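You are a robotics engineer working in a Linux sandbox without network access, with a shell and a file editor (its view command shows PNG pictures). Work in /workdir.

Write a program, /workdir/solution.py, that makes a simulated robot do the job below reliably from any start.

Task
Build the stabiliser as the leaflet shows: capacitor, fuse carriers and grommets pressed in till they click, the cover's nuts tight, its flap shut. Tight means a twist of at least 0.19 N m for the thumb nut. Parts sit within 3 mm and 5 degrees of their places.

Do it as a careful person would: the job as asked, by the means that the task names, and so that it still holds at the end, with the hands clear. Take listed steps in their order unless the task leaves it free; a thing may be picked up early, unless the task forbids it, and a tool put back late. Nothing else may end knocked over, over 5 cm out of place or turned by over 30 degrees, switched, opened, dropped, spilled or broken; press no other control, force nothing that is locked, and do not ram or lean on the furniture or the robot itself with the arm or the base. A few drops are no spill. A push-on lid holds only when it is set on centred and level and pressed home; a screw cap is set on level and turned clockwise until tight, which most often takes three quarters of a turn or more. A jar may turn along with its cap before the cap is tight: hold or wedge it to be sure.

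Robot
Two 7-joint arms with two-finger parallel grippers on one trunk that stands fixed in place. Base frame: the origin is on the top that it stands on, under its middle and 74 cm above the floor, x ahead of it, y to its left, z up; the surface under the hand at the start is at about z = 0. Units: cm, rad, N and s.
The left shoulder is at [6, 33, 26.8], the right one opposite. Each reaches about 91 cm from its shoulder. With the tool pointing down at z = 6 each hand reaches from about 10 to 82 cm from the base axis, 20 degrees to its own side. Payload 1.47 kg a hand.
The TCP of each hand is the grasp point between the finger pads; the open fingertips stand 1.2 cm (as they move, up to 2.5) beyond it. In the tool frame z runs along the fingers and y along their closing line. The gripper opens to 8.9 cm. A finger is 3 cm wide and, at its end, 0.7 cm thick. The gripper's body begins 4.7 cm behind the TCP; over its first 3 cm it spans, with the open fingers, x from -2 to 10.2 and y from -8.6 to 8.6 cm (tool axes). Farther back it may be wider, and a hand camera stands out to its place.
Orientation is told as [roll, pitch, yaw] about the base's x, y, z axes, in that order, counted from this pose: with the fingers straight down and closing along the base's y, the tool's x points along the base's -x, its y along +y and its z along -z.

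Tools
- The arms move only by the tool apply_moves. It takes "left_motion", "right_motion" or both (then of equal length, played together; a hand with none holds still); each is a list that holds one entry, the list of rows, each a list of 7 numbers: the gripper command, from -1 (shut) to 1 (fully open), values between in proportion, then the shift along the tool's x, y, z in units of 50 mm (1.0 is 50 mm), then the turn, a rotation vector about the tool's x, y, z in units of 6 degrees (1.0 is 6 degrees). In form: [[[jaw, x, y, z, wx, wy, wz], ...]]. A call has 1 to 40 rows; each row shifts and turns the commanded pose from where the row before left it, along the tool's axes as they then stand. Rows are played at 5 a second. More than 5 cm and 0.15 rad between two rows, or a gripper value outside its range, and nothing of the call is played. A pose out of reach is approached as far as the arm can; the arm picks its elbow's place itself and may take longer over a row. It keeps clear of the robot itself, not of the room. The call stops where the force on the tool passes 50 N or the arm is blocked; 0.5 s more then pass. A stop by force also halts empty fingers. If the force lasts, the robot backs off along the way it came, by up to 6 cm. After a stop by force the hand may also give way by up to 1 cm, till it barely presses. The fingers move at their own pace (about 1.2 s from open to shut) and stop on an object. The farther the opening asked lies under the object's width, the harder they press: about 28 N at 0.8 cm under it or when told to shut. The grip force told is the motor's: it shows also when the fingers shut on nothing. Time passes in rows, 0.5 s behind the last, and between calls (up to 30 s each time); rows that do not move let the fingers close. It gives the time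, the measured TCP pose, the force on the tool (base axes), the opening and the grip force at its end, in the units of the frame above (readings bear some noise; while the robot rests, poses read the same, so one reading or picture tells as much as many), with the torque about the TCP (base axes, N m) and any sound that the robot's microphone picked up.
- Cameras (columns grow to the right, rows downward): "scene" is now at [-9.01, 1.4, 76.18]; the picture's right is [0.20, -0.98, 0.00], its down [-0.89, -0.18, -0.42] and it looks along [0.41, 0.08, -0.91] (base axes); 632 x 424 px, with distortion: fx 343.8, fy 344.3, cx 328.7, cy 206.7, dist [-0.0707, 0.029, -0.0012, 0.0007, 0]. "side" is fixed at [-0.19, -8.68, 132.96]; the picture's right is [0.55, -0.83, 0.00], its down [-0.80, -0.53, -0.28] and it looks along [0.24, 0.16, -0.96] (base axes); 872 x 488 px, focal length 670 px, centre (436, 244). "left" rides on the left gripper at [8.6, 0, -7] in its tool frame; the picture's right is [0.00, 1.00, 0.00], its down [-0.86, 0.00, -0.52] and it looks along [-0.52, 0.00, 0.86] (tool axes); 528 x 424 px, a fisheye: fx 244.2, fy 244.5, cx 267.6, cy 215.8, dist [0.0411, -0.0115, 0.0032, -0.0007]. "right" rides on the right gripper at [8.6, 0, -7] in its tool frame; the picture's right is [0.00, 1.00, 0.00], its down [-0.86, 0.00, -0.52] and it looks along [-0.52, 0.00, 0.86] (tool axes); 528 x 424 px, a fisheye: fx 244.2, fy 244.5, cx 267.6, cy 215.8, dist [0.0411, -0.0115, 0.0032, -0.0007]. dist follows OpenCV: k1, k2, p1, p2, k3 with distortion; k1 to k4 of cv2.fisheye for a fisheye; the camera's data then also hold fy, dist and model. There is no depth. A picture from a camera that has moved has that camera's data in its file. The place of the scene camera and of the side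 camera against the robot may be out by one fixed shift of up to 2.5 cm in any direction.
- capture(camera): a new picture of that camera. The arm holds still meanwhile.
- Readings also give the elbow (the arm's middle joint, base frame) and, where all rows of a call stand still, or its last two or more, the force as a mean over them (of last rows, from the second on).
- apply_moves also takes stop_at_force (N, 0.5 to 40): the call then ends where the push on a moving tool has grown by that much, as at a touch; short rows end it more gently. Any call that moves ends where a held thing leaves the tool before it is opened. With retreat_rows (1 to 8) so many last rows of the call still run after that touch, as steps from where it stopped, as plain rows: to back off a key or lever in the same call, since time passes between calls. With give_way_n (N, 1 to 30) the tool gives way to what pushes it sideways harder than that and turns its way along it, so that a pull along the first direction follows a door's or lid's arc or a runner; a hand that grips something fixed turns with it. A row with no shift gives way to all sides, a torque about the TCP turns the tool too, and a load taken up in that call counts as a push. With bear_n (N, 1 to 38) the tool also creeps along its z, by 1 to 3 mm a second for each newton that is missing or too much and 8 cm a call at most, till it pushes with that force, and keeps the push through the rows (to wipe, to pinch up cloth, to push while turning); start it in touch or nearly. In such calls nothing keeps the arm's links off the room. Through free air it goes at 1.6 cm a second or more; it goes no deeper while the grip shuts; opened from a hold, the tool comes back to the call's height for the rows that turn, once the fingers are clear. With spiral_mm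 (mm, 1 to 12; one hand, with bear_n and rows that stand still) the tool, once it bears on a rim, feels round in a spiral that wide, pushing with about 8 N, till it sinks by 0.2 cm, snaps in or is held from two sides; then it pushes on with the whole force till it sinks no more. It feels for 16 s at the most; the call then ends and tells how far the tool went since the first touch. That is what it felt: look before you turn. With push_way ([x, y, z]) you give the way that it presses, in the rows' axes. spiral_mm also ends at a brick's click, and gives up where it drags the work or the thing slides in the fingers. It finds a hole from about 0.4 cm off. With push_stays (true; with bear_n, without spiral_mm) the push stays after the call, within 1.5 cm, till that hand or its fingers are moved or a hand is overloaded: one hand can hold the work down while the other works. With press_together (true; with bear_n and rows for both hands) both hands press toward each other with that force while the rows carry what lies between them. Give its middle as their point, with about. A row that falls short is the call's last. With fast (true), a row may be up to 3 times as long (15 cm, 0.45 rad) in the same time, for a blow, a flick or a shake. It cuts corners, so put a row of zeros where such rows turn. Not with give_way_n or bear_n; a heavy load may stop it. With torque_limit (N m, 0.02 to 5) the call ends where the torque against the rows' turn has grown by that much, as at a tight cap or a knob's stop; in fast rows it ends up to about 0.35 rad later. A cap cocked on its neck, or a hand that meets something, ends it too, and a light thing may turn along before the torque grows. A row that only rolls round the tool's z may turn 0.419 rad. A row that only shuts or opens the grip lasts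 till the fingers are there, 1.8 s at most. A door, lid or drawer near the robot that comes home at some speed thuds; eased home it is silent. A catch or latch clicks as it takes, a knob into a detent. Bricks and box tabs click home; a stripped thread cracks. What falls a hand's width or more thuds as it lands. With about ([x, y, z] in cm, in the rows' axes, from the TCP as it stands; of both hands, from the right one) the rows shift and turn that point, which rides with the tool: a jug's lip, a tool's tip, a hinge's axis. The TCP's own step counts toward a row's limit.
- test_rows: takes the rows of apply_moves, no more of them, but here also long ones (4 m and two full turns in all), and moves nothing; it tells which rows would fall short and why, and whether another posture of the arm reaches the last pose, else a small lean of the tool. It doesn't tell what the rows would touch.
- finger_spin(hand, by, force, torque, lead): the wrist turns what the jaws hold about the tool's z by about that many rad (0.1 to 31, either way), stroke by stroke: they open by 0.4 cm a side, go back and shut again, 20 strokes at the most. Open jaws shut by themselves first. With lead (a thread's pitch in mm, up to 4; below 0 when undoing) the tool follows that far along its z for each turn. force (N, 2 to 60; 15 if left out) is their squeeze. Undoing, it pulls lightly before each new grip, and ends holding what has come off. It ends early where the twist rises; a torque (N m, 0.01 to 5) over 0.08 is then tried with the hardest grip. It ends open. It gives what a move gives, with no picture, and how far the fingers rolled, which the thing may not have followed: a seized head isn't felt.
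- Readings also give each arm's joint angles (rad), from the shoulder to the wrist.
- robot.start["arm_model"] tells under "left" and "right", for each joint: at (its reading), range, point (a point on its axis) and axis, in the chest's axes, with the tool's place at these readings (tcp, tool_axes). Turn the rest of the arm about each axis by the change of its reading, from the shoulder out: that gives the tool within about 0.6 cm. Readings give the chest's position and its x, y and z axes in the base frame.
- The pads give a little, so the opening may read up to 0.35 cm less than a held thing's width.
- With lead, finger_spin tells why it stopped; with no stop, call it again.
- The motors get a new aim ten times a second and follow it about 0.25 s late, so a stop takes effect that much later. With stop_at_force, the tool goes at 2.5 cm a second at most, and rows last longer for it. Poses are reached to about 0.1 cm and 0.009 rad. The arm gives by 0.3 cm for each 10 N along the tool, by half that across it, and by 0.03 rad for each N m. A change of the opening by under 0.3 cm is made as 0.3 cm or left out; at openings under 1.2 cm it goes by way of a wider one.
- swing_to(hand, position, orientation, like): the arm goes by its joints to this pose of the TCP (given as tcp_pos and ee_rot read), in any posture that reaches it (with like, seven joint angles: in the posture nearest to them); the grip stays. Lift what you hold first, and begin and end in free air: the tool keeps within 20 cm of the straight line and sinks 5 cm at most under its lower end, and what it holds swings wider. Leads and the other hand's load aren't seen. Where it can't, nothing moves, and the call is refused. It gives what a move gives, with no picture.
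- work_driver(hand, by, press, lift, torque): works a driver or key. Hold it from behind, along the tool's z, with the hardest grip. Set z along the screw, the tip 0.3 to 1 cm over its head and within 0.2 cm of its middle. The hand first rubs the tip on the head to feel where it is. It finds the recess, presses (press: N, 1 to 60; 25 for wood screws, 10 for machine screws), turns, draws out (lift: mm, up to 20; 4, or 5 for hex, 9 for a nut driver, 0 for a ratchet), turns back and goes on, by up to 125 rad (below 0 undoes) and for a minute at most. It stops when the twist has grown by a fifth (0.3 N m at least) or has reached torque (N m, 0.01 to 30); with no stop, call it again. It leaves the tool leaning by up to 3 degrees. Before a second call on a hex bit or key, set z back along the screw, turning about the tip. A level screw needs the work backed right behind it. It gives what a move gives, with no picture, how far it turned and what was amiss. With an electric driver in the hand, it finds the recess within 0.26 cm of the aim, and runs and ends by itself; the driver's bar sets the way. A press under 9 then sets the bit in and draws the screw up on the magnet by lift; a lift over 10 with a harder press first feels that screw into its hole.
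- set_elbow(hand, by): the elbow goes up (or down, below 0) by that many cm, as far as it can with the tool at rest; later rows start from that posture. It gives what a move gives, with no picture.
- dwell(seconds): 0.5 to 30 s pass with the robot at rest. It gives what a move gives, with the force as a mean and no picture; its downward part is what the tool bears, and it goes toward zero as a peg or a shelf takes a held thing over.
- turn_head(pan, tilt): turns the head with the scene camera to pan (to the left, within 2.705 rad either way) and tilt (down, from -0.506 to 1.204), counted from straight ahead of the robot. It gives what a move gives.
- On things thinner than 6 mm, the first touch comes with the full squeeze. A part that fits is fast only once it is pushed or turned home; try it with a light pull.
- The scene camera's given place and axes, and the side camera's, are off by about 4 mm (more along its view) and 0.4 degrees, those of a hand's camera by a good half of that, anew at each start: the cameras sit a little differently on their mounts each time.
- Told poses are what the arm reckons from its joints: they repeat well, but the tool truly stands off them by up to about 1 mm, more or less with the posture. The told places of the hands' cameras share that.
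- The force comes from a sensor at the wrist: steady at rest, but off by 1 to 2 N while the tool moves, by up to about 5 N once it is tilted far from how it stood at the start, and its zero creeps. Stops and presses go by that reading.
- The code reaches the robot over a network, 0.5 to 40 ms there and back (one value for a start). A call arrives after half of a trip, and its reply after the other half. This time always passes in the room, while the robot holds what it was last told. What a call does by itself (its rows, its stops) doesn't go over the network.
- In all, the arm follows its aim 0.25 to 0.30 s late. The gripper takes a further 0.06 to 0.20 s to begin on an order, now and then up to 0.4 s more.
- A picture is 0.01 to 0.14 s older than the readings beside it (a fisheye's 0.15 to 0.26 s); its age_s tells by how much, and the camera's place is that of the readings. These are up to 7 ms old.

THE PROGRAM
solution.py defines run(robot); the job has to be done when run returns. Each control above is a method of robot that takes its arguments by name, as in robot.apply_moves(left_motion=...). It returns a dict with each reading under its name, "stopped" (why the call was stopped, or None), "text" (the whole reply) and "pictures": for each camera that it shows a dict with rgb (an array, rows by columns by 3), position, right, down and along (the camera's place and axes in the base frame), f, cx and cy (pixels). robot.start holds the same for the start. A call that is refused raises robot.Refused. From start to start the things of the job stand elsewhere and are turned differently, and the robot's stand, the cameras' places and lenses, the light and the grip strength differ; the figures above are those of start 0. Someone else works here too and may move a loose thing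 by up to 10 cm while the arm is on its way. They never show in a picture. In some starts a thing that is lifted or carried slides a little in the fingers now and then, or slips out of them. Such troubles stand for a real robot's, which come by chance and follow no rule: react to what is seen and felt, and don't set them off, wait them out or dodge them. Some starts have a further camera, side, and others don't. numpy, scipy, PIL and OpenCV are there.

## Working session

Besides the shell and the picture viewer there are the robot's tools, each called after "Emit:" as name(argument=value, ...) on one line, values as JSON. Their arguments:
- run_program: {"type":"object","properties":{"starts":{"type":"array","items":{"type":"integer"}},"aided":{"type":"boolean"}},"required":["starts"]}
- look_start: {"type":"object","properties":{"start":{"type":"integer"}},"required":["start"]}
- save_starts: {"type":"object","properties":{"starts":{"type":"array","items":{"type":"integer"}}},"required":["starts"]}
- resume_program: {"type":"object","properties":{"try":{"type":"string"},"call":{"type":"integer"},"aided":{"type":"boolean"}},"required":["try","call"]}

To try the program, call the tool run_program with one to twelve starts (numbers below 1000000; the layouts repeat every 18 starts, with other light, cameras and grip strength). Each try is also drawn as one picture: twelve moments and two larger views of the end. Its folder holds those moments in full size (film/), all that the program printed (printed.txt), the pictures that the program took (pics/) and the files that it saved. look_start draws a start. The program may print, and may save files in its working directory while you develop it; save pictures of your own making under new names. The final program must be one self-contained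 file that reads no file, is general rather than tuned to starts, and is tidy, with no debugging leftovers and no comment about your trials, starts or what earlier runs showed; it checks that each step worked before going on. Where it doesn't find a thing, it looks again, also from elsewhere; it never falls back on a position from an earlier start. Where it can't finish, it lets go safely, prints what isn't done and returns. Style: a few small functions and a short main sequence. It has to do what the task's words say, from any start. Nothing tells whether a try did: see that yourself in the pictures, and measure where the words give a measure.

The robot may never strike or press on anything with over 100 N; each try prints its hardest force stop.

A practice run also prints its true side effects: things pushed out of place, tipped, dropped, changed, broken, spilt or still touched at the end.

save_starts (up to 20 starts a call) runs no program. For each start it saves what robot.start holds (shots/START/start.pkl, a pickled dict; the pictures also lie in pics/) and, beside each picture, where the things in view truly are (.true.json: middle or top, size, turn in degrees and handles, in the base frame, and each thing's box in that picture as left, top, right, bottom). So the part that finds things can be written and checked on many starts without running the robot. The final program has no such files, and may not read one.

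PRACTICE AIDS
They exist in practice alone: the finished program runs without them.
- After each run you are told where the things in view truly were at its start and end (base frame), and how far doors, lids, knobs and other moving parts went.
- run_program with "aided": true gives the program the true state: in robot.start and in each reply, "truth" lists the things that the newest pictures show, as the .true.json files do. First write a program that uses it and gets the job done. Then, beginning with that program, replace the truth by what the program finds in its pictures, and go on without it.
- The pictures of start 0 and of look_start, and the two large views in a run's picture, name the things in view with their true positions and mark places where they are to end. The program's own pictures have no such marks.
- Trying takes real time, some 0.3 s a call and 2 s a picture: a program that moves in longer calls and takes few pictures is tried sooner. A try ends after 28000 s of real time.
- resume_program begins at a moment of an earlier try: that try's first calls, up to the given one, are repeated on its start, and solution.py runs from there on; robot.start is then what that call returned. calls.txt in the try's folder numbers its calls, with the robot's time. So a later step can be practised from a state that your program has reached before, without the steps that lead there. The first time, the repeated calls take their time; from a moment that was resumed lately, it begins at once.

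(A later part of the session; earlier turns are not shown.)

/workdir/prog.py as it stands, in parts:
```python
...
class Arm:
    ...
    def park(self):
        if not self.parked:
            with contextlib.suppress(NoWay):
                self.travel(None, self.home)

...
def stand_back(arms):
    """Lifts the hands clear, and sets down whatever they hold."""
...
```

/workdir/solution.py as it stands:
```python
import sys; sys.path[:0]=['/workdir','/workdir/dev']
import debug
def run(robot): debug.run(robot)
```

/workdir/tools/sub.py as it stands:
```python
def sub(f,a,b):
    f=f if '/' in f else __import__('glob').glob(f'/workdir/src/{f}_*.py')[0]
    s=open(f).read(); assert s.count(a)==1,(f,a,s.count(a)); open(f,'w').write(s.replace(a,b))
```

```bash
cd /workdir && cat src/g_look.py
```

```text
# ---------------------------------------------------------------------------- looking and finding

SURVEY = {"left": [(28, 10), (40, 34), (22, 28), (12, 10), (42, 8)],
          "right": [(28, -12), (44, -20), (46, -44), (28, -42), (12, -16)]}
# How far a fit may shift and turn things, and a camera on its mount.
FLAT = np.array([1, 1, 0.002, 0.0002, 0.0002, 0.3])
LOOSE = np.array([1, 1, 0.7, 0.1, 0.1, 0.3])
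MOUNT = np.array([0.2, 0.2, 0.3, 0.004, 0.004, 0.004])


def wake(robot):
    """Finds the walls with the head camera and chooses where each arm waits."""
    room = Room()
    arms = [Arm(robot, side, room) for side in ("left", "right")]
    arms[0].other, arms[1].other = arms[::-1]
    robot.turn_head(pan=-0.6, tilt=1.05)
    room.find_walls([View(reply["pictures"]["scene"]) for reply in (robot.start, robot.capture(camera="scene"))], 2.5)
    for arm in arms:
        arm.line(shift(z=max(35 - arm.pose[2, 3], 0)) @ arm.pose, OPEN)
        arm.home = arm.joints
    for arm in arms:
        places = shift(arm.points[0, 0] + np.array([[20], [28]]), arm.points[0, 1] * np.array([1, 1.25]), 50)
        joints, cost = arm.postures(chain(places, around(8), DOWN))
        arm.home = joints[cost.argmin()]
    return arms


def first_of(plans):
    """Carries out the cheapest plan that works. A plan is a cost, an arm, a goal, a posture and whatever else."""
    plans = [plan for plan in plans if np.isfinite(plan[0])]
    costs = np.array([plan[0] + 2 * plan[1].room.whim() for plan in plans])
    for _ in plans[:12]:
        plan = plans[costs.argmin()]
        with contextlib.suppress(NoWay):
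            plan[1].travel(*plan[2:4])
            return plan
        costs += [np.inf if other is plan else (other[1] is plan[1]) / (0.3 + norm(other[3] - plan[3])) for other in plans]
    raise NoWay("no arm can get there")


def look(arms, point, distances=(19, 25, 32), pitches=(0, 12, 23, 34, 45), apart=()):
    """Takes a picture of a point in plain sight: from above, or else from a side unlike those of the views in apart."""
    room, plans = arms[0].room, []
    turned = chain(around(12), turn("y", np.array(pitches)), DOWN)
    sight = (turned @ arms[0].eye @ turn("x", 8))[:, :3, 2]
    sameness = 2 * norm(sight[:, :2], axis=1) * (not apart)
    for view in apart:
        swing = np.arccos(np.clip(sight @ (point - origin(view.pose)) / norm(point - origin(view.pose)), -1, 1))
        roll = np.arccos(np.clip(turned[:, :3, 1] @ view.tool[:3, 1], -1, 1))
        sameness += 4 * np.maximum(0, 0.7 - swing) + 2 * np.maximum(0, 1.5 - roll) - 6 * sight[:, 2] / len(apart)
    for arm, distance in itertools.product(arms, distances):
        eyes, hand = point - distance * sight, arm.hand()
        goals = shift(*(eyes - origin(turned @ arm.eye)).T) @ turned
        free = np.flatnonzero(room.gap(place(goals, hand[:, :3]), hand[:, 3]) > 1.5)
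        if len(free):
            joints, cost = arm.postures(goals[free])
            cost += 0.12 * distance + 3 * room.hides(point, eyes[free]) + sameness[free] + 1.5 * (not arm.other.parked)
            plans += [(cost[k], arm, goals[free[k]], joints[k]) for k in np.argsort(cost)[:4]]
    view = first_of(plans)[1].picture()
    room.carve(view)
    return view


def candidates(room, kind, views, places):
    """How well and where the views show loose things of a kind near these places, well inside the mapped table."""
    for spot in places:
        _, quality, pose = match(kind, best_views(kind, views, spot), spot)[0]
        centre = Thing(kind, pose).centre
        if quality > 0.18 and centre[1] < FLOOR[0, -1, 1] - 24 and (kind is cover or not room.in_case(centre)):
            yield quality, centre


def flush_edge(pose, view):
    """A standing grommet's true pose, told from above: its top edge is flush, while the others have a dark groove."""
    def tone(x, y):
        return view.read(view.colour[..., :3], view.project(origin(pose @ shift(x, y, 2.4)))).mean(0) * [1, 3, 3]
    along = np.linspace(-0.5, 0.5, 7)
    middle = min((tone(along, y) for y in (-0.07, 0, 0.07)), key=lambda colour: colour[0])
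    if min(tone(along, y)[0] for y in (-0.42, 0.42)) < middle[0] + 0.14:
        return pose
    top = min((-1, 1), key=lambda end: norm(tone(end * np.array([0.95, 1.05]), 0) - middle))
    return pose @ shift(z=1.2) @ turn("y", 90 * top) @ shift(z=-1.2)


def examine(kind, views, spot):
    """Fits a thing closely: flat on the table unless it clearly lies on something."""
    flat, raised = match(kind, views, spot), match(kind, views, spot, np.arange(0.5, 7 if kind is cover else 3))
    perched = kind is cover or kind is carrier and flat[0][2][2, 2] > 0.9 or raised[0][0] > 1.15 * flat[0][0]
    matches = raised if perched else flat
    fits = [(quality, *refine(kind, pose, views, LOOSE if perched else FLAT))
            for score, quality, pose in matches if score >= 0.85 * matches[0][0]]
    quality, pose, share, _ = max(fits, key=lambda fit: fit[2], default=(0, None, 0, None))
    if quality + share > 0.92:
        return Thing(kind, flush_edge(pose, views[0]) if kind is grommet and pose[2, 2] > 0.7 else pose, perched)


def search_table(arms, kind, spot):
    """Looks for a part near a spot, from two sides. Returns it, or None, and the views."""
    room, distances = arms[0].room, np.array([17, 23, 30]) + 0.7 * kind.size
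    views = [look(arms, spot, distances).expect(room.unit)]
    seen = candidates(room, kind, views, [spot, *(other for other in spots(kind, views, 4) if norm(other - spot) < 12)])
    spot = min(seen, key=lambda sight: norm(sight[1] - spot) - 20 * sight[0], default=(0, spot))[1]
    views.append(look(arms, spot, distances, apart=views).expect(room.unit))
    thing = examine(kind, views, spot)
    return (thing if thing and (kind is cover or not room.in_case(thing.centre)) else None), views


def locate(unit, views):
    """Corrects the pose of the case from pictures."""
    pose, share, _ = refine(unit.kind, unit.pose, views, FLAT, reaches=(9, 6, 3, 2, 2))
    if share < 0.45:
        raise Trouble("the case is not where it was")
    unit.pose = pose


def look_inside(arms):
    """Takes pictures of both halves of the case, and corrects its pose from them."""
    unit = arms[0].room.unit
    views = [look(arms, point, (20, 26)) for point in place(unit.pose, [[-5, 0, 4], [5, 0, 4]])]
    locate(unit, views)
    return views


def search_case(arms, kind):
    """Looks for a part that has fallen into the case or on to it. Returns it, or None, and the views."""
    room, unit = arms[0].room, arms[0].room.unit
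    views = [view.expect(unit) for view in look_inside(arms)]
    for view, (other, seat) in itertools.product(views, room.seated.values()):
        if other is kind:
            view.blank(kind.solid, unit.pose @ seat, 0.3)
    fits = [match(kind, views, spot, ground=unit)[0] for view in views for spot in strays(kind, view)]
    _, quality, pose = max(fits, key=lambda fit: fit[0] * max(fit[1], 0), default=(0, 0, None))
    return (Thing(kind, pose, True) if quality > 0.3 else None), views


def find(arms, kind, near=None):
    """Finds a loose part: near a given spot, or where the survey hints at one, or in the case.

    After a setback the case is searched first, as a part that fell into it may be in the way of its twin."""
    room = arms[0].room
    leads = [(1, near)] if near is not None else list(candidates(room, kind, room.views, spots(kind, room.views, 6)))
    merits = np.array([quality - 0.08 * rank + 0.3 * room.whim() for rank, (quality, _) in enumerate(leads)])
    searches = [functools.partial(search_table, arms, kind, leads[k][1]) for k in np.argsort(-merits)[:3]]
    if kind is not cover:
        searches.insert(0 if room.setbacks % 2 and near is None else (merits > 0.4).sum() or 1, functools.partial(search_case, arms, kind))
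    for search in searches:
        with contextlib.suppress(NoWay):
            thing, views = search()
            if thing:
                room.clear(kind.solid, thing.pose, 0.9)
                return thing, views
    raise Trouble(f"no {kind.name} is to be seen")


def survey(arms):
    """Maps the table from above with both hand cameras, and finds the case on it."""
    room, views = arms[0].room, []
    kind = room.unit.kind if room.unit else case
    for arm in arms:
        for x, y in SURVEY[arm.side]:
            with contextlib.suppress(NoWay):
                views.append(look([arm], np.array([x, max(y, room.right + 12), 0]), (34, 44), (23, 38)))
    room.find_walls(views, 0.5)
    room.redraw(views)
    guesses = [Thing(kind, match(kind, best_views(kind, views, spot), spot)[0][2]) for spot in spots(kind, views, 3)]
    fits = [refine(kind, guess.pose, best_views(kind, views, guess.centre), FLAT) for guess in [*guesses, room.unit] if guess]
    pose, share, _ = max(fits, key=lambda fit: fit[1], default=(None, 0, None))
    if share > 0.33:
        room.unit = Thing(kind, pose)
    if not room.unit:
        raise Trouble("the case is nowhere to be seen")
    room.clear(kind.solid, room.unit.pose, 1.3)
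    for solid in room.fixtures:
        room.clear(solid, np.eye(4), 1)
    for view in views:
        view.expect(room.unit)


def calibrate(arm):
    """Finds how the hand's camera sits on its mount, by looking at the case from three sides."""
    unit, views = arm.room.unit, []
    for _ in range(3):
        views.append(look([arm], unit.centre, (24, 30, 38), apart=views))
    pose, share, mount = refine(unit.kind, unit.pose, views, FLAT, mount=MOUNT, reaches=(8, 6, 3, 2, 2))
    if share < 0.55:
        raise Trouble("the case is not where it was")
    unit.pose, arm.mount, arm.calibrated = pose, arm.mount @ mount, True
```

```bash
cd /workdir && cat src/h_handle.py
```

```text
# ---------------------------------------------------------------------------- picking and placing

RISE, PLAY = 7, 1.0
# How far a fit may move a part that is held: if it slides in the fingers, it slides down.
SAG = np.array([0.03, 0.03, 0.4, 0.005, 0.005, 0.005])


def access(arm, tools, opening):
    """Costs and postures for coming straight down to these poses of the tool."""
    cost, joints = np.full(len(tools), np.inf), np.zeros((len(tools), 7))
    balls, gaps = gripper(opening).balls(), np.where((tools[:, 2, 2] < -0.45) & (abs(tools[:, 2, 1]) < 0.3), 3.0, -1)
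    for z in (0, 1.5, 4):
        gaps[gaps > 0] = np.minimum(gaps[gaps > 0], arm.room.gap(place(shift(z=z) @ tools[gaps > 0], balls[:, :3]), balls[:, 3]))
    free = gaps > 0
    if free.any():
        joints[free], cost[free] = arm.postures(shift(z=RISE) @ tools[free], tools[free])
    return cost + 3 * np.maximum(0.6 - gaps, 0) + 2 * (1 + tools[:, 2, 2]), joints


def holding_costs(arms, kind, poses):
    """The cost of holding a part at each of the poses, by arm and by way of holding it."""
    return np.array([[access(arm, chain(poses, kind.turns, grip), width + PLAY)[0].reshape(len(poses), -1).min(1)
                      for width, grip in kind.holds] for arm in arms])


def free_patches(room, kind):
    """Up to three places on the table with room for a part and the fingers, not too near to the robot."""
    patches = FLOOR[40:96:8, 112:212:8].reshape(-1, 3)
    busy = room.height > 0
    busy |= room.unit.kind.solid.distance(place(inv(room.unit.pose), FLOOR + [0, 0, 0.1])) < 1
    space = ndimage.distance_transform_edt(~busy)[40:96:8, 112:212:8].ravel() * CELL
    cramp = np.maximum(26 - np.min([norm(patches[:, :2] - solid.centre[:2], axis=1) for solid in room.fixtures], 0), 0)
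    merit, chosen = np.minimum(space, kind.size + 8) - 0.05 * norm(patches - [30, 0, 0], axis=1) - 0.4 * cramp, []
    for k in np.argsort(-merit):
        if not chosen or space[k] > kind.size + 1 and all(norm(patches[k] - other) > 10 for other in chosen):
            chosen.append(patches[k])
    return shift(*np.transpose(chosen[:3]))


def seating_costs(arms, kind, seat):
    return holding_costs(arms, kind, seat[None]) + np.array([kind.fit_cost(grip) for _, grip in kind.holds])[:, None]


def stopovers(arms, part, seat):
    """Poses on the table in which to grip a part anew: by turns as it lies now and in its stands.

    Returns them with the costs of holding it there and of getting it from there to its seat."""
    kind, seating = part.kind, seating_costs(arms, part.kind, seat)
    if np.isinf(seating.min()):
        raise Trouble(f"there is no room to put in the {kind.name}")
    balls = kind.solid.balls()
    lowered = shift(*-part.centre[:2], (balls[:, 3] - place(part.pose, balls[:, :3])[:, 2]).max()) @ part.pose
    poses = chain(free_patches(arms[0].room, kind), around(8), [lowered, *kind.stands])
    staging = holding_costs(arms, kind, poses)
    onward = (staging + seating).min((0, 1))
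    for _ in range(2):
        onward = np.minimum(onward, (staging + (staging + onward).min(2, keepdims=True)).min((0, 1)) + 2)
    return poses, staging, onward


def choose(arms, part, seat):
    """The ways to hold a part, cheapest first, each with where to set it down if it cannot go straight to its seat."""
    kind = part.kind
    picking = holding_costs(arms, kind, part.pose[None])
    total, targets = picking + seating_costs(arms, kind, seat), [None]
    if total.min() > 9:
        poses, staging, onward = stopovers(arms, part, seat)
        total, targets = np.concatenate([total, picking + staging + onward + 2], 2), targets + list(poses)
    ranked = sorted(np.ndindex(total.shape[:2]), key=lambda index: total[index].min())
    return [(total[a, k].min(), arms[a], kind.holds[k], targets[total[a, k].argmin()]) for a, k in ranked[:4] if np.isfinite(total[a, k].min())]


def snatches(arms, part, seat):
    """Ways to get any hold on a part in a tight spot, just to lay it where it is easier to grip.

    The pads have to cover its centre, unless it has long flat sides, and must not close on anything in the case."""
    unit, balls, ways = arms[0].room.unit, part.kind.solid.balls(), []
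    points = place(part.pose, balls[:, :3]) - part.centre
    depth, least = (balls[:, 3] - points[:, 2]).max(), -0.7 if part.kind is carrier else 0.15
    poses, _, onward = stopovers(arms, part, seat)
    poses, onward = poses[::len(part.kind.stands) + 1], onward[::len(part.kind.stands) + 1]
    targets = poses[onward <= onward.min() + 4]
    leans = np.array([0, -20, 20, -33, 33, -45, 45])
    slant = np.sin(np.radians(leans))
    tips = chain(shift(z=np.linspace(0.35 - depth, depth - 0.7, 3)), shift([0, -0.6, 0.6, -1.1, 1.1, -1.6, 1.6]),
                 shift(-0.8 * slant, 0, 1.5 * abs(slant)) @ turn("y", leans))
    for heading, arm in itertools.product(around(24), arms):
        width = 2 * (abs(points @ heading[:3, 1]) + balls[:, 3]).max()
        if width < OPEN - 2 * PLAY:
            tools = chain(shift(*part.centre) @ heading, tips, DOWN @ shift(z=-fingertip(width)))
            inside = place(inv(tools), [part.centre])[:, 0]
            bites = np.array([1.5 - abs(inside[:, 0]), fingertip(width) - inside[:, 2]])
            cost = access(arm, tools, width + PLAY)[0] + np.where(bites > least, 2 * np.maximum(0.8 - bites, 0), np.inf).sum(0)
            pads = gripper(width - 0.6).balls()
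            for k in np.flatnonzero(np.isfinite(cost)):
                if (unit.kind.solid.distance(place(inv(unit.pose) @ tools[k], pads[:, :3])) - pads[:, 3]).min() < -0.1:
                    cost[k] = np.inf
            ways.append((cost.min() + width, arm, (width, inv(part.pose) @ tools[cost.argmin()]), targets))
    return sorted(ways, key=lambda way: way[0])[:10]


def approach(part, ways, turns):
    """Brings a hand over a part in the best of the ways to hold it. Returns the arm, the width, the grip and the way's target."""
    plans = []
    for total, arm, (width, grip), target in ways:
        grips = turns @ grip
        cost, joints = access(arm, part.pose @ grips, width + PLAY)
        plans += [(total + cost[k] - cost.min(), arm, shift(z=RISE) @ part.pose @ grips[k], joints[k], width, grips[k], target)
                  for k in np.argsort(cost)[:3] if np.isfinite(cost[k])]
    _, arm, _, _, *hold = first_of(plans)
    return arm, *hold


def pick(arms, part, views, seat):
    """Picks up a part. Returns the arm, and where to set the part down if it has to be gripped anew."""
    room, kind = arms[0].room, part.kind
    exact = kind is cover or not (room.in_case(part.centre) or room.setbacks == 4)
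    try:
        arm, width, grip, target = approach(part, choose(arms, part, seat) if exact else [], kind.turns)
    except NoWay:
        exact = False
        arm, width, grip, target = approach(part, snatches(arms, part, seat), around(1))
    view = arm.picture().expect(room.unit)
    if shows([view], part) < 0.15 and not room.hides(part.centre, origin(view.pose[None]))[0]:
        raise Trouble(f"the {kind.name} has moved")
    pose = refine(kind, part.pose, [view] + views, LOOSE if part.raised else FLAT)[0] if exact else part.pose
    arm.line(shift(z=RISE - 2) @ pose @ grip, width + PLAY, pause=4)
    if not arm.line(pose @ grip, pace=0.6, stop_at_force=8) and (exact or arm.pose[2, 3] > (pose @ grip)[2, 3] + 1):
        raise Trouble("the fingers met something")
    arm.grip(0)
    if abs(arm.width + 0.1 - width) > (0.35 if exact else width - 0.7):
        arm.grip(width + PLAY)
        raise Trouble(f"the fingers missed the {kind.name}")
    off = step_of(inv(arm.pose) @ pose @ grip) * [1, 0, 1, 0, 1, 0]
    arm.held, arm.source = Thing(kind, nudge(off) @ inv(grip)), pose
    for view in room.views:
        view.blank(kind.solid, pose, 0.4)
    arm.line(shift(z=RISE) @ arm.pose, pace=1.2)
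    return arm, target


def carry(arm, poses, height, aside=0):
    """Carries the held part to a height over the handiest of these poses, which it returns.

    If there is room it stays so far aside, so that the camera sees past the part."""
    cost, hand, plans = access(arm, poses @ inv(arm.held.pose), arm.width + PLAY)[0], arm.hand(), []
    best = np.argsort(cost)[:6]
    tools = poses[best] @ inv(arm.held.pose)
    back = -tools[:, :2, 0] / norm(tools[:, :2, 0], axis=1, keepdims=True)
    for away in {aside, 0.6 * aside, 0}:
        goals = shift(*(away * back).T, height) @ tools
        joints, more = arm.postures(goals, shift(z=RISE) @ tools, tools)
        more[arm.room.gap(place(goals, hand[:, :3]), hand[:, 3]) < 0.3] = np.inf
        plans += zip(cost[best] + 0.3 * more + aside - away, [arm] * 6, goals, joints, poses[best])
    return first_of(plans)[4]


def check_hold(arm):
    """Takes a picture and makes up for it if the held part has slid in the fingers. Returns that view, with the part blanked out."""
    view, held = arm.picture(), arm.held
    pose = arm.pose @ held.pose
    seen, share, _ = refine(held.kind, pose, [view], SAG, reaches=(9, 6, 3, 2))
    if share > 0.6:
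        held.pose = inv(arm.pose) @ shift(z=seen[2, 3] - pose[2, 3]) @ pose
    view.blank(held.kind.solid, arm.pose @ held.pose, 0.4)
    return view


def release(arm):
    arm.held = None
    arm.grip(arm.width + PLAY)
    arm.line(shift(z=RISE + 2) @ arm.pose, pace=1.5)


def set_down(arm, poses):
    """Sets the held part down in one of these poses. Returns where its centre then is."""
    kind = arm.held.kind
    pose = carry(arm, chain(poses, kind.turns), RISE)
    arm.line(shift(z=1.5) @ pose @ inv(arm.held.pose), pace=0.6, stop_at_force=6)
    arm.line(shift(z=-2.2) @ arm.pose, pace=0.15, stop_at_force=3)
    release(arm)
    arm.room.mark(kind.solid, pose)
    return Thing(kind, pose).centre


def fetch(arms, kind, seat):
    """Gets a part of this kind into one of the hands, held so that it can go into its seat. Returns that arm."""
    spot = None
    for _ in range(7):
        arm, target = pick(arms, *find(arms, kind, spot), arms[0].room.unit.pose @ seat)
        if target is None:
            return arm
        spot = set_down(arm, target)
    raise Trouble(f"no grip suits the {kind.name}")


def bear(arm, force, track, **options):
    """Presses straight down with a steady force while the tool follows a track of offsets."""
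    rows = [[-1, *step.tolist(), 0, 0, 0] for step in np.diff(track, axis=0) @ arm.pose[:3, :3] / 5]
    arm.take(arm.robot.apply_moves(**{arm.side + "_motion": [rows]}, bear_n=force, push_way=(-arm.pose[2, :3]).tolist(), **options))


def feel(arm, goal):
    """Lowers the held part towards its goal and, if it rests on a rim, bears down and then feels round. Tells whether it sank in there.

    A grommet cannot circle once it straddles the wall, so it is rubbed first across the wall and then along it."""
    (rim, drop, force), axes = arm.held.kind.entry, arm.room.unit.pose[:3]
    zigzag = np.interp(np.arange(37), [0, 9, 27, 36], [0, 1, -1, 0])
    arm.line(shift(z=rim + 0.6) @ goal, pace=0.4, pause=3, stop_at_force=6)
    arm.line(shift(z=rim - drop - 0.5) @ goal, pace=0.1, stop_at_force=force)
    for search in ({}, {"spiral_mm": 4}, {"spiral_mm": 4}):
        short = arm.pose[2, 3] - goal[2, 3]
        if short < rim - drop:
            break
        if arm.held.kind is grommet:
            bear(arm, 5, np.outer(zigzag, 0.2 * axes[:, 1] if short > rim - 0.2 else 0.35 * axes[:, 0]))
        else:
            bear(arm, 9, np.zeros((9, 3)), **search)
    return arm.pose[2, 3] - goal[2, 3] < rim - drop and norm(arm.pose[:2, 3] - goal[:2, 3]) < 0.6


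def offer(arm, seat):
    """Starts the held part into its seat. Returns the height that the tool has when the part is home."""
    unit, kind = arm.room.unit, arm.held.kind
    seat = inv(unit.pose) @ carry(arm, unit.pose @ seat @ kind.turns, RISE + 2, 0.5 * kind.size + 1)
    post = arm.pose
    for _ in range(3):
        locate(unit, [check_hold(arm)])
        goal = unit.pose @ seat @ inv(arm.held.pose)
        arm.line(shift(z=RISE + 2) @ goal)
        if feel(arm, goal):
            return goal[2, 3]
        arm.line(shift(z=goal[2, 3] + RISE + 2 - arm.pose[2, 3]) @ arm.pose, pace=0.6)
        arm.line(post)
    raise Trouble(f"the {kind.name} does not go in")
```

```bash
cd /workdir && cat src/i_job.py
```

```text
# ---------------------------------------------------------------------------- the job

def awkwardness(arms, poses):
    """How hard it is, with the case in these poses, to lean over its end with a fuse carrier and to stand upright on its other seats."""
    jobs = [*(shift(x, 0, 2.3) @ turn("z", 180) @ carrier.holds[5][1][None] for x in FUSES),
            *(shift(x, -4.9, 6.3) @ around(2) @ DOWN for x in NOTCHES), *(shift(x, 0, 9.7) @ around(4) @ DOWN for x in STUDS)]
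    return np.max([np.min([access(arm, chain(poses, tools), 4.5)[0].reshape(len(poses), -1).min(1) for arm in arms], 0) for tools in jobs], 0)


def handier_places(arms, pose):
    """Ways along which the case can slide to a handier place, each with its cost. None if it stands well enough.

    After several setbacks it does not stand well if something lies close beside it."""
    room, balls = arms[0].room, Solid(box("any", span(0, 11), span(0, 5.3), (0.5, 2.5))).balls()

    def crowding(poses):
        return np.maximum(5 - room.tree.query(place(poses, balls[:, :3]))[0].min(-1), 0)

    if awkwardness(arms, pose[None])[0] < 4 and (room.setbacks < 4 or crowding(pose) < 2):
        return []
    steps = np.array([(x, y, 0, 0, 0, angle) for x in range(-8, 25, 4) for y in range(-16, 17, 4) for angle in np.arange(-1.6, 1.7, 0.4)])
    ways = about(pose, [0, 0, 0], steps[:, None] * np.linspace(0, 1, 9)[:, None])
    gaps = room.gap(place(ways, balls[:, :3]), balls[:, 3])
    effort = 0.08 * norm(steps * [1, 1, 0, 0, 0, 10], axis=1) + crowding(ways[:, -1])
    effort[(gaps < min(0.45, gaps[0, 0] - 0.2)).any(1) | (abs(steps).max(1) < 0.1)] = np.inf
    nearest = [k for k in np.argsort(effort)[:250] if np.isfinite(effort[k])]
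    costs = effort[nearest] + awkwardness(arms, ways[nearest, -1])
    return [(costs[k], ways[nearest[k]]) for k in np.argsort(costs)[:6] if np.isfinite(costs[k])]


def place_case(arms):
    """Slides the case, by its wall or by the cover's handle, to a handier place if there is need for one."""
    room, unit, plans = arms[0].room, arms[0].room.unit, []
    room.unit = None
    ways, room.unit = handier_places(arms, unit.pose), unit
    holds, opening = np.array([grip for _, grip in unit.kind.holds]), unit.kind.holds[0][0] + 1.4
    for arm, (cost, way) in itertools.product(arms, ways):
        joints, more = arm.postures(shift(z=RISE) @ way[0] @ holds, *(way[::2, None] @ holds))
        more += access(arm, way[0] @ holds, opening)[0]
        plans += [(cost + more[k], arm, shift(z=RISE) @ way[0] @ grip, joints[k], way @ grip) for k, grip in enumerate(holds)]
    if plans:
        _, arm, _, _, tools = first_of(plans)
        arm.grip(opening)
        if not arm.line(tools[0], pace=0.6, stop_at_force=8):
            raise Trouble("the fingers met something")
        arm.grip(0)
        for tool in tools[1:]:
            if not arm.line(shift(z=0.2) @ tool, pace=0.5, pause=0, stop_at_force=25):
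                break
        unit.pose = tool @ inv(tools[0]) @ unit.pose
        release(arm)
        survey(arms)


def press_down(arm, height, force):
    """Presses straight down towards a height, each time harder, until something snaps or the force is reached."""
    for limit in np.linspace(12, force, 6):
        if "snap" not in arm.room.heard:
            arm.line(shift(z=height - 0.5 - 0.04 * limit - arm.pose[2, 3]) @ arm.pose, pace=0.1, pause=3, stop_at_force=limit)


def push_home(arms, top):
    """Presses on a part with the fingertips, which leave room for a wall between them."""
    unit, tools, plans = arms[0].room.unit, top @ shift(z=fingertip(0.7)) @ around(2) @ DOWN, []
    for arm in arms:
        joints, cost = arm.postures(shift(z=RISE + 2) @ unit.pose @ tools, unit.pose @ tools)
        plans += zip(cost, [arm] * 2, shift(z=RISE + 2) @ unit.pose @ tools, joints, tools)
    _, arm, _, _, tool = first_of(plans)
    arm.grip(0.7)
    locate(unit, [arm.picture()])
    arm.line(shift(z=2.5) @ unit.pose @ tool, pace=0.5, stop_at_force=6)
    press_down(arm, tool[2, 3], 36)
    arm.line(shift(z=RISE + 2) @ arm.pose)


def press_in(arms, kind, seat):
    """Presses a part in until it snaps: in the grip first, and from above if the grip is too weak for it."""
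    arm = fetch(arms, kind, seat)
    arm.room.heard = ""
    press_down(arm, offer(arm, seat), 27)
    release(arm)
    for _ in range(2):
        if "snap" not in arm.room.heard:
            push_home(arms, seat @ shift(z=kind.solid.corners[-1, 2]))
    if "snap" not in arm.room.heard:
        raise Trouble(f"the {kind.name} does not snap in")


def inspect(arms):
    """Looks into the case, and keeps as seated only the parts that are still to be seen in their seats."""
    room, views = arms[0].room, look_inside(arms)
    seated, room.seated, room.unit = room.seated, {}, Thing(case, room.unit.pose)
    views = [view.expect(room.unit) for view in views]
    for name, (kind, seat) in seated.items():
        if shows(views, Thing(kind, room.unit.pose @ seat)) > -0.1:
            room.join(name, kind, seat)


def put_on(arms, kind, seat):
    arm = fetch(arms, kind, seat)
    offer(arm, seat)
    arm.line(shift(z=-0.6) @ arm.pose, pace=0.1, stop_at_force=4)
    release(arm)


def screw_on(arms, kind, seat):
    """Sets a nut on its stud and spins it down until the wrist feels more twist than the job asks for."""
    arm = fetch(arms, kind, seat)
    height = offer(arm, seat)
    arm.line(shift(z=-0.8) @ arm.pose, pace=0.07, stop_at_force=3)
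    if arm.pose[2, 3] < height:
        raise Trouble("the nut slides over the thread")
    arm.held = None
    for torque in (0.24, 0.24, 0.24, 0.22, 0.21):
        arm.take(arm.robot.finger_spin(hand=arm.side, by=31, force=15, torque=torque, lead=1))
        if arm.width < 2.4:
            raise Trouble("the nut fell off")
        if "rose to the torque" in (arm.reply["stopped"] or "") and arm.pose[2, 3] < height + 0.35:
            return release(arm)
    release(arm)
    raise Stuck("the nut does not come tight")


def shut_flap(arms):
    """Tips the flap over with the closed fingers and presses it down until it clicks."""
    unit, plans = arms[0].room.unit, []
    arc = [(3.27 - 4.8 * np.cos(angle), 6.9 + 4.8 * np.sin(angle)) for angle in np.radians([75, 55, 35, 15, 0])]
    track = shift(-6.3, *np.transpose([(8.5, 16.5), (8.5, 11.5), *arc, (-1.5, 6.35)]))
    for arm, roll, lean in itertools.product(arms, (90, -90), (0, 15, 30)):
        path = unit.pose @ track @ turn("x", lean) @ shift(0, 1.5, fingertip(0)) @ turn("z", roll) @ DOWN
        joints, cost = arm.postures(*path[[0, 1, -1], None])
        plans.append((cost[0] + lean / 20, arm, path[0], joints[0], path))
    _, arm, _, _, path = first_of(plans)
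    arm.grip(0)
    arm.room.heard = ""
    for pose in path[1:]:
        if not arm.line(pose, pace=0.4, pause=0, stop_at_force=10):
            break
    arm.line(shift(z=RISE + 2) @ arm.pose)
    if "click" not in arm.room.heard:
        raise Trouble("the flap did not click")


PARTS = {"capacitor": (press_in, capacitor, shift(6.8, 1.4, 0.8)),
         **{f"fuse carrier {k + 1}": (press_in, carrier, shift(x, 0, 2.3)) for k, x in enumerate(FUSES)},
         **{f"grommet {k + 1}": (press_in, grommet, shift(x, -4.9, 3.3)) for k, x in enumerate(NOTCHES)},
         "cover": (put_on, cover, shift(z=5.95)),
         **{f"thumb nut {k + 1}": (screw_on, nut, shift(x, 0, 6.9)) for k, x in enumerate(STUDS)}}


def put_away(arm):
    """Puts the held part back where it came from, or else down on whatever is below."""
    try:
        set_down(arm, arm.source)
    except NoWay:
        arm.line(shift(z=-arm.pose[2, 3]) @ arm.pose, pace=0.4, stop_at_force=4)
        release(arm)


def stand_back(arms):
    """Lifts the hands clear, and sets down whatever they hold."""
    for arm in arms:
        if arm.pose[2, 3] < 16:
            arm.line(shift(z=16 - arm.pose[2, 3]) @ arm.pose, pace=1.2)
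        if arm.held:
            put_away(arm)


def get_ready(arms):
    """Maps the table, checks the cameras and puts the case where all its seats can be reached."""
    room = arms[0].room
    stand_back(arms)
    survey(arms)
    for arm in arms:
        if not arm.calibrated:
            calibrate(arm)
    if room.setbacks % 2 == 0 and (room.setbacks or not room.seated):
        place_case(arms)


def attempt(arms, step, *arguments):
    """Does a step. After any trouble it maps the table anew and starts the step over."""
    room = arms[0].room
    for room.setbacks in range(11):
        try:
            if room.setbacks or not room.views:
                get_ready(arms)
            return step(arms, *arguments)
        except Trouble as trouble:
            reason = str(trouble)
    raise Stuck(reason)


def run(robot):
    arms = wake(robot)
    room = arms[0].room
    try:
        while undone := [name for name in PARTS if name not in room.seated]:
            step, kind, seat = PARTS[undone[0]]
            attempt(arms, step, kind, seat)
            room.join(undone[0], kind, seat)
            if room.setbacks and step is press_in:
                attempt(arms, inspect)
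        attempt(arms, shut_flap)
    except Stuck as reason:
        print(f"Stopped: {reason}. Not done:", *(f"{name}," for name in PARTS if name not in room.seated), "flap.")
    with contextlib.suppress(Trouble):
        stand_back(arms)
        for arm in arms:
            arm.park()
```

```bash
cd /workdir && cat tools/build.py; cat dev/debug.py; grep -h -A3 "finger_spin" runs/029_start55/log.txt | cut -c1-330 | head -24; ls runs/029_start55; head -c 1500 runs/029_start55/calls.txt; grep -l -i crack runs/02[6-9]*/log.txt
```

```text
import glob
open('/workdir/prog.py','w').write('\n\n'.join(open(f).read() for f in sorted(glob.glob('/workdir/src/*.py'))))
"""dev only: logs the robot's calls, keeps the truth, saves views"""
import sys,pickle,time,numpy as np
np.set_printoptions(precision=2,suppress=True,linewidth=200)
class Spy:
    def __init__(s,robot): s.r=robot; s.start=robot.start; s.Refused=robot.Refused; s.n=0; s.truth={}; s.last=[]; s.note(robot.start); s.t0=time.time(); s.out=sys.stdout; sys.stdout=open('log.txt','w',buffering=1)
    def note(s,r):
        if r.get('truth'):
            s.last=r['truth']
            for t in r['truth']: s.truth[(t['name'],round(t['centre'][0]/2),round(t['centre'][1]/2))]=t
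    def __getattr__(s,name):
        f=getattr(s.r,name)
        def call(**k):
            s.n+=1
            try: r=f(**k)
            except s.Refused as e:
                print(f'#{s.n} {name} REFUSED',str(e)[:300],{a:np.round(b,2) for a,b in k.items() if a in('position','like')}); raise
            s.note(r)
            if name in('capture','test_rows'): print(f'#{s.n} {name}',k.get('camera',''),f'({time.time()-s.t0:.0f}s)'); return r
            h=k.get('hand') or ('left' if 'left_motion' in k else 'right')
            extra=[l[:150] for l in r['text'].split('\n') if l and not l.startswith(('left_','right_','chest','head ','time_s','left joints allow','right joints allow','stopped in','hardest','stops so','truth'))]
            opt={a:b for a,b in k.items() if a not in('hand','left_motion','right_motion','position','orientation','like')}
            if name=='finger_spin' or 'torque_limit' in k: extra=[r[h+'_wrist_torque'],r[h+'_gripper_force'],[l for l in r['text'].split('\n') if not l.startswith(('left_','right_','chest','head ','time_s','truth'))]]
            if 'stop_at_force' in k: extra+=[l for l in r['text'].split('\n') if l.startswith('hardest')]
            dq=f"dq={abs(np.array(k['like'])-r[h+'_joint angles']).max():.2f} q={np.array(r[h+'_joint angles'])}" if 'like' in k else ''
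            print(f"#{s.n} {name[:5]} {h[0]} t={r.get('time_s')} p={r[h+'_tcp_pos']} F={r[h+'_force']} w={r[h+'_gripper_width']}",dq,opt or '',('STOP '+r['stopped'][:70]) if r['stopped'] else '',extra or '')
            return r
        return call

def run(robot,main=None,before=None):
    import shutil,importlib.util,traceback
    shutil.copy('/workdir/prog.py','prog_used.py')
    import prog as P
    robot=Spy(robot); log=[]
    def yaw(p): return np.degrees(np.arctan2(p[1,0],p[0,0]))
    def near(name,c):
        ts=[t for t in robot.last if name.split()[-1] in t['name']]
        if not ts: return ''
        t=min(ts,key=lambda t:np.linalg.norm(np.array(t['centre'])-c)); return f"truth {t['centre']} yaw {t.get('yaw')} tilt {t.get('tilt')}"
    def wrap(name,show,owner=P):
        f=getattr(owner,name)
        def g(*a,**k):
            t=time.process_time(); r=f(*a,**k)
            try: s=show(r,*a,**k)
            except Exception as e: s='DEBUGFAIL '+repr(e)
            if s: print(f'  {name} [{time.process_time()-t:.1f}s]',s)
            return r
        setattr(owner,name,g)
    def pic(v,arm):
        log.append(dict(n=robot.n,side=arm.side,tool=v.tool,opening=arm.width,pose=v.pose,truth=robot.last,held=arm.held and (arm.held.kind.name,arm.held.pose),unit=arm.room.unit and arm.room.unit.pose,joined=len(arm.room.unit.kind.solid.pieces) if arm.room.unit else 0,caller=sys._getframe(2).f_code.co_name))
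        pickle.dump(dict(log=log,truth=list(robot.truth.values()),height=arm.room.height),open('log.pkl','wb'))
    wrap('picture',pic,P.Arm)
    def ref(r,kind,pose,views,freedom,frame=None,**k):
        c=P.Thing(kind,r[0]).centre; d=P.step_of(P.inv(frame)@r[0]@P.inv(pose)@frame) if frame is not None else np.r_[c-P.Thing(kind,pose).centre,P.step_of(r[0]@P.inv(pose))[3:]]
        return f"{kind.name} c={c} yaw={yaw(r[0]):.1f} up={r[0][2,:3]} share={r[1]:.2f} moved={d[:3]} {np.degrees(d[3:]).round(1)} {near(kind.name,c)}"+(f" mount={P.step_of(r[2])*[1,1,1,57,57,57]}" if 'mount' in k else '')
    wrap('refine',ref)
    wrap('match',lambda r,kind,views,spot,h=None,ground=None:f"{kind.name} n={len(views)} c={P.Thing(kind,r[0][2]).centre} up={r[0][2][2,:3]} q={r[0][1]:.2f} s={[round(x[0]) for x in r]}"+(' raised' if h is not None else ' ground' if ground else ''))
    wrap('choose',lambda r,*a:'; '.join(f"{c:.1f} {arm.side} w{h[0]} lean{np.degrees(np.arccos(-h[1][2,2])):.0f} cam{h[1][2,0]:.1f} {'' if t is None else P.origin(t)}" for c,arm,h,t in r) or 'NONE')
    wrap('find_walls',lambda r,room,*a:f'{room.right:.1f} {room.back:.1f}',P.Room)
    init=P.Trouble.__init__
    def tinit(s,*a): print('  TROUBLE',type(s).__name__,*a,'<',[sys._getframe(i).f_code.co_name for i in (1,2,3)]); Exception.__init__(s,*a)
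    P.Trouble.__init__=tinit
    tr=P.Arm.travel; dumps=[]
    def travel(arm,goal,joints):
        try: return tr(arm,goal,joints)
        except P.NoWay:
            if len(dumps)<12:
                import copy
                a,b,room=copy.copy(arm),copy.copy(arm.other),copy.copy(arm.room); room.views=[]; room.tree=None
                for x,y in((a,b),(b,a)): x.robot=x.reply=None; x.room=room; x.other=y
                dumps.append(robot.n); pickle.dump((a,goal,joints),open(f'noway{len(dumps)}_{robot.n}.pkl','wb'))
            raise
    P.Arm.travel=travel
    at=P.attempt
    def attempt(arms,step,*args):
        print('== STEP',step.__name__,getattr(args[0],'name','') if args else '',f'call {robot.n} cpu {time.process_time():.0f}')
        return at(arms,step,*args)
    wrap('push_home',lambda r,*a:'PUSHHOME'); wrap('handier_places',lambda r,arms,pose:r and f'MOVECASE {P.origin(pose)[:2]} {yaw(pose):.0f} > {P.origin(r[0][1][-1])[:2]} {yaw(r[0][1][-1]):.0f} cost {r[0][0]:.1f}')
    P.attempt=attempt
    fe,ln,br,state=P.feel,P.Arm.line,P.bear,{}
    def where(arm):
        g=state['goal']; return (arm.pose[:3,3]-g[:3,3])@arm.room.unit.pose[:3,:3]
    def feel(arm,goal):
        state.update(goal=goal,n=''); r=fe(arm,goal); print(f"  OFFER {state['n']}{'+' if r else '-'}"); return r
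    def bear(arm,force,track,**k):
        a=where(arm); br(arm,force,track,**k); b=where(arm); how='s' if k else 'b' if len(track)<10 else 'x' if abs(track[9]@arm.room.unit.pose[:3,0])>.1 else 'y'
        state['n']+=f"{how}{b[2]:.2f} "; print(f"  PROBE bear {how} from {a} to {b} F {arm.force} {arm.reply['stopped']}")
    def line(arm,goal,*a,**k):
        r=ln(arm,goal,*a,**k); who=sys._getframe(1).f_code.co_name
        if who in('feel','press_down','screw_on') and 'stop_at_force' in k and 'goal' in state:
            if who=='feel' and k['stop_at_force']!=6: state['n']+=f"{where(arm)[2]:.2f} "
            print(f"  PROBE {who} {k['stop_at_force']:.0f}N end {where(arm)} tilt {np.degrees(P.step_of(P.inv(state['goal'])@arm.pose)[3:]).round(1)} F {arm.force} {'stop' if not r else ''} {arm.room.heard}")
        return r
    P.feel,P.Arm.line,P.bear=feel,line,bear
    wrap('snatches',lambda r,*a:'SNATCH '+('; '.join(f"{c:.1f} {arm.side} w{h[0]:.1f}" for c,arm,h,t in r[:3]) or 'NONE'))
    wrap('search_case',lambda r,arms,kind:'INCASE '+(f"{r[0].centre} local {P.place(P.inv(arms[0].room.unit.pose),[r[0].centre])[0]} {near(kind.name,r[0].centre)}" if r[0] else 'nothing'))
    wrap('flush_edge',lambda r,pose,view:f"up={r[2,:3]} {near('grommet',pose[:3,3])}")
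    if before: before(robot)
    try: (main or P.run)(robot)
    except Exception: traceback.print_exc(file=sys.stdout)
    print(f'== END call {robot.n} cpu {time.process_time():.0f}')

def resumed(robot,tryname,done):
    """arms as they were in an earlier try, with `done` parts in the case"""
    import prog as P,re
    n=int(tryname.split('start')[1])%18
    st=pickle.load(open(f'/workdir/shots/{n}/start.pkl','rb')); now=robot.start; robot.start=st
    room=P.Room(); arms=[P.Arm(robot,s,room) for s in('left','right')]; arms[0].other,arms[1].other=arms[::-1]
    L=pickle.load(open(f'/workdir/runs/{tryname}/log.pkl','rb'))
    room.right,room.back=[float(x) for x in re.findall(r'find_walls \S+ (\S+) (\S+)',open(f'/workdir/runs/{tryname}/log.txt').read())[-1]]
    for a in arms:
        places=P.shift(a.points[0,0]+np.array([[20],[28]]),a.points[0,1]*np.array([1,1.25]),50)
        j,c=a.postures(P.chain(places,P.around(8),P.DOWN)); a.home=j[c.argmin()]
    r=robot.dwell(seconds=.5)
    for a in arms:
        a.take(r); a.opening=a.width; e=[e for e in L['log'] if e['side']==a.side][-1]; a.mount=P.inv(e['tool']@a.eye)@e['pose']; a.calibrated=True
    kind=P.case
    seats=[a[1:] for a in P.PARTS.values()]; room.seated=dict(zip(P.PARTS,seats[:done]))
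    for k,s in seats[:done]: kind=kind.joined(k,s)
    room.unit=P.Thing(kind,L['log'][-1]['unit']); room.free[:]=P.LEVELS>=L['height'][...,None]; room.index()
    return arms
calls.txt
film
film.png
log.pkl
log.txt
pics
printed.txt
prog_used.py
solution.py
1 1.8 s turn_head
2 1.8 s capture
3 2.9 s apply_moves
4 3.8 s apply_moves
5 6.4 s swing_to
6 7.6 s swing_to
7 10.6 s swing_to
8 11.7 s dwell
9 11.7 s capture
10 13.2 s swing_to
11 15.1 s swing_to
12 16.1 s dwell
13 16.1 s capture
14 18.5 s swing_to
15 19.5 s dwell
16 19.5 s capture
17 25.9 s swing_to
18 26.9 s dwell
19 26.9 s capture
20 28.5 s swing_to
21 29.5 s dwell
22 29.5 s capture
23 34.9 s swing_to
24 38.3 s swing_to
25 40.8 s swing_to
26 41.8 s dwell
27 41.8 s capture
28 44.3 s swing_to
29 45.3 s dwell
30 45.3 s capture
31 47.3 s swing_to
32 48.3 s dwell
33 48.3 s capture
34 49.8 s swing_to
35 50.8 s dwell
36 50.8 s capture
37 53.5 s swing_to
38 54.5 s dwell
39 54.5 s capture
40 62.9 s swing_to
41 65.2 s swing_to
42 66.2 s dwell
43 66.2 s capture
44 69.7 s swing_to
45 70.7 s dwell
46 70.7 s capture
47 74.1 s swing_to
48 75.1 s dwell
49 75.1 s capture
50 80.6 s swing_to
51 82.8 s swing_to
52 83.8 s dwell
53 83.8 s capture
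54 87.0 s swing_to
55 88.0 s dwell
56 88.1 s capture
57 91.4 s swing_to
58 92.5 s dwell
59 92.5 s capture
60 98.0 s swing_to
61 99.0 s dwell
62 99.0 s capture
63 102.0 s swing_to
64 103.1 s dwell
65 103.1 s capture
66 106.0 s swing_to
67 107.0 s dwell
68 107.0 s capture
69 108.8 s apply_moves
70 111.5 s apply_moves
71 113.0 s apply_moves
72 115.1 s apply_moves
73 116.4 s swing_to
74 117.9 s swing_to
75 118.9 s dwell
76 118.9 s capture
77 120.0 s apply_moves
78 124.7 s apply_moves
79 129.0 s apply_moves
80 131.3 s apply_moves
81 133.9 s apply_moves
82 1
```

```bash
cd /workdir && grep -h " finge " runs/029_start55/log.txt | cut -c1-700; grep -h -o "hardest[^]]*" runs/029*/log.txt | sort | uniq -c | sort -k1 -n -r | head -3; grep -h -o "hardest[^']*" runs/029*/log.txt | grep -o "[0-9.]* N" | sort -n | tail -3; cat runs/029_start55/printed.txt
```

```text
#308 finge r t=670.9 p=[19.61, 3.84, 9.98] F=[0.0, -0.4, -0.2] w=3.76  {'by': 31, 'force': 15, 'torque': 0.24, 'lead': 1}  [[0.06, -0.01, -0.01], 0.2, ['fingers rolled: 16.581', 'strokes: 6']]
#309 finge r t=732.6 p=[19.58, 3.82, 9.76] F=[0.1, -0.3, -0.4] w=3.76  {'by': 31, 'force': 15, 'torque': 0.24, 'lead': 1}  [[0.04, 0.0, 0.0], 0.0, ['fingers rolled: 15.708', 'strokes: 6']]
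#310 finge r t=767.9 p=[19.63, 3.85, 9.66] F=[0.1, -0.3, -0.6] w=3.76  {'by': 31, 'force': 15, 'torque': 0.24, 'lead': 1} STOP the twist at the wrist rose to the torque asked for [[0.05, 0.0, -0.01], 0.0, ['fingers rolled: 5.393', 'strokes: 4', 'stopped: the twist at the wrist rose to the torque asked for']]
#352 finge r t=930.3 p=[30.97, 19.2, 9.87] F=[0.4, -0.2, -0.6] w=3.76  {'by': 31, 'force': 15, 'torque': 0.24, 'lead': 1}  [[0.03, 0.04, 0.0], 0.1, ['fingers rolled: 18.675', 'strokes: 7']]
#353 finge r t=992.1 p=[31.06, 19.3, 9.47] F=[0.5, -0.2, -0.5] w=3.76  {'by': 31, 'force': 15, 'torque': 0.24, 'lead': 1}  [[0.03, 0.05, -0.01], 0.1, ['fingers rolled: 15.708', 'strokes: 6']]
#354 finge r t=1027.3 p=[31.03, 19.27, 9.37] F=[0.3, -0.6, -0.5] w=3.72  {'by': 31, 'force': 15, 'torque': 0.24, 'lead': 1} STOP the twist at the wrist rose to the torque asked for [[0.09, 0.03, -0.01], 0.1, ['fingers rolled: 3.927', 'strokes: 4', 'stopped: the twist at the wrist rose to the torque asked for']]
```

View /workdir/runs/029_start59/film.png

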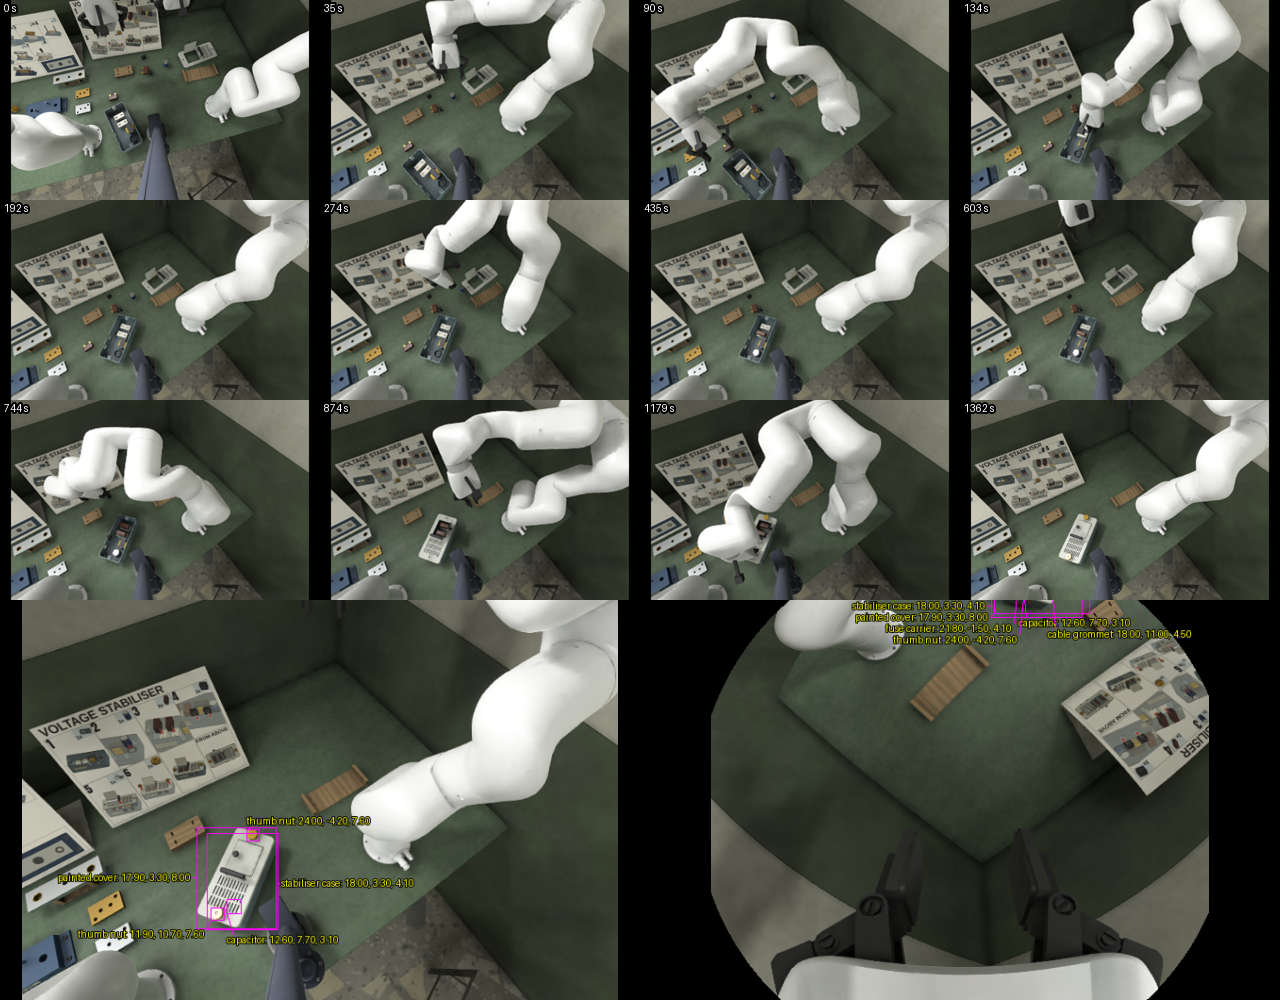

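```bash
cd /workdir && PYTHONPATH=tools python - <<'E'
from sub import sub
sub('i','''        except Trouble as trouble:
            reason = str(trouble)''','''        except (Trouble, arms[0].robot.Refused) as trouble:
            reason = str(trouble)''')
sub('i','''    with contextlib.suppress(Trouble):
        stand_back(arms)
        for arm in arms:
            arm.park()''','''    for arm in arms:
        with contextlib.suppress(Trouble, robot.Refused):
            stand_back([arm])
    for arm in arms:
        arm.park()''')
E
python tools/build.py && cp prog.py solution.py && python -c "import solution" && python -m pyflakes solution.py 2>&1 | head; md5sum solution.py
```

```text
python3.13: No module named pyflakes
fcc765b5da588185cd8e0d6be6005dde  solution.py
```

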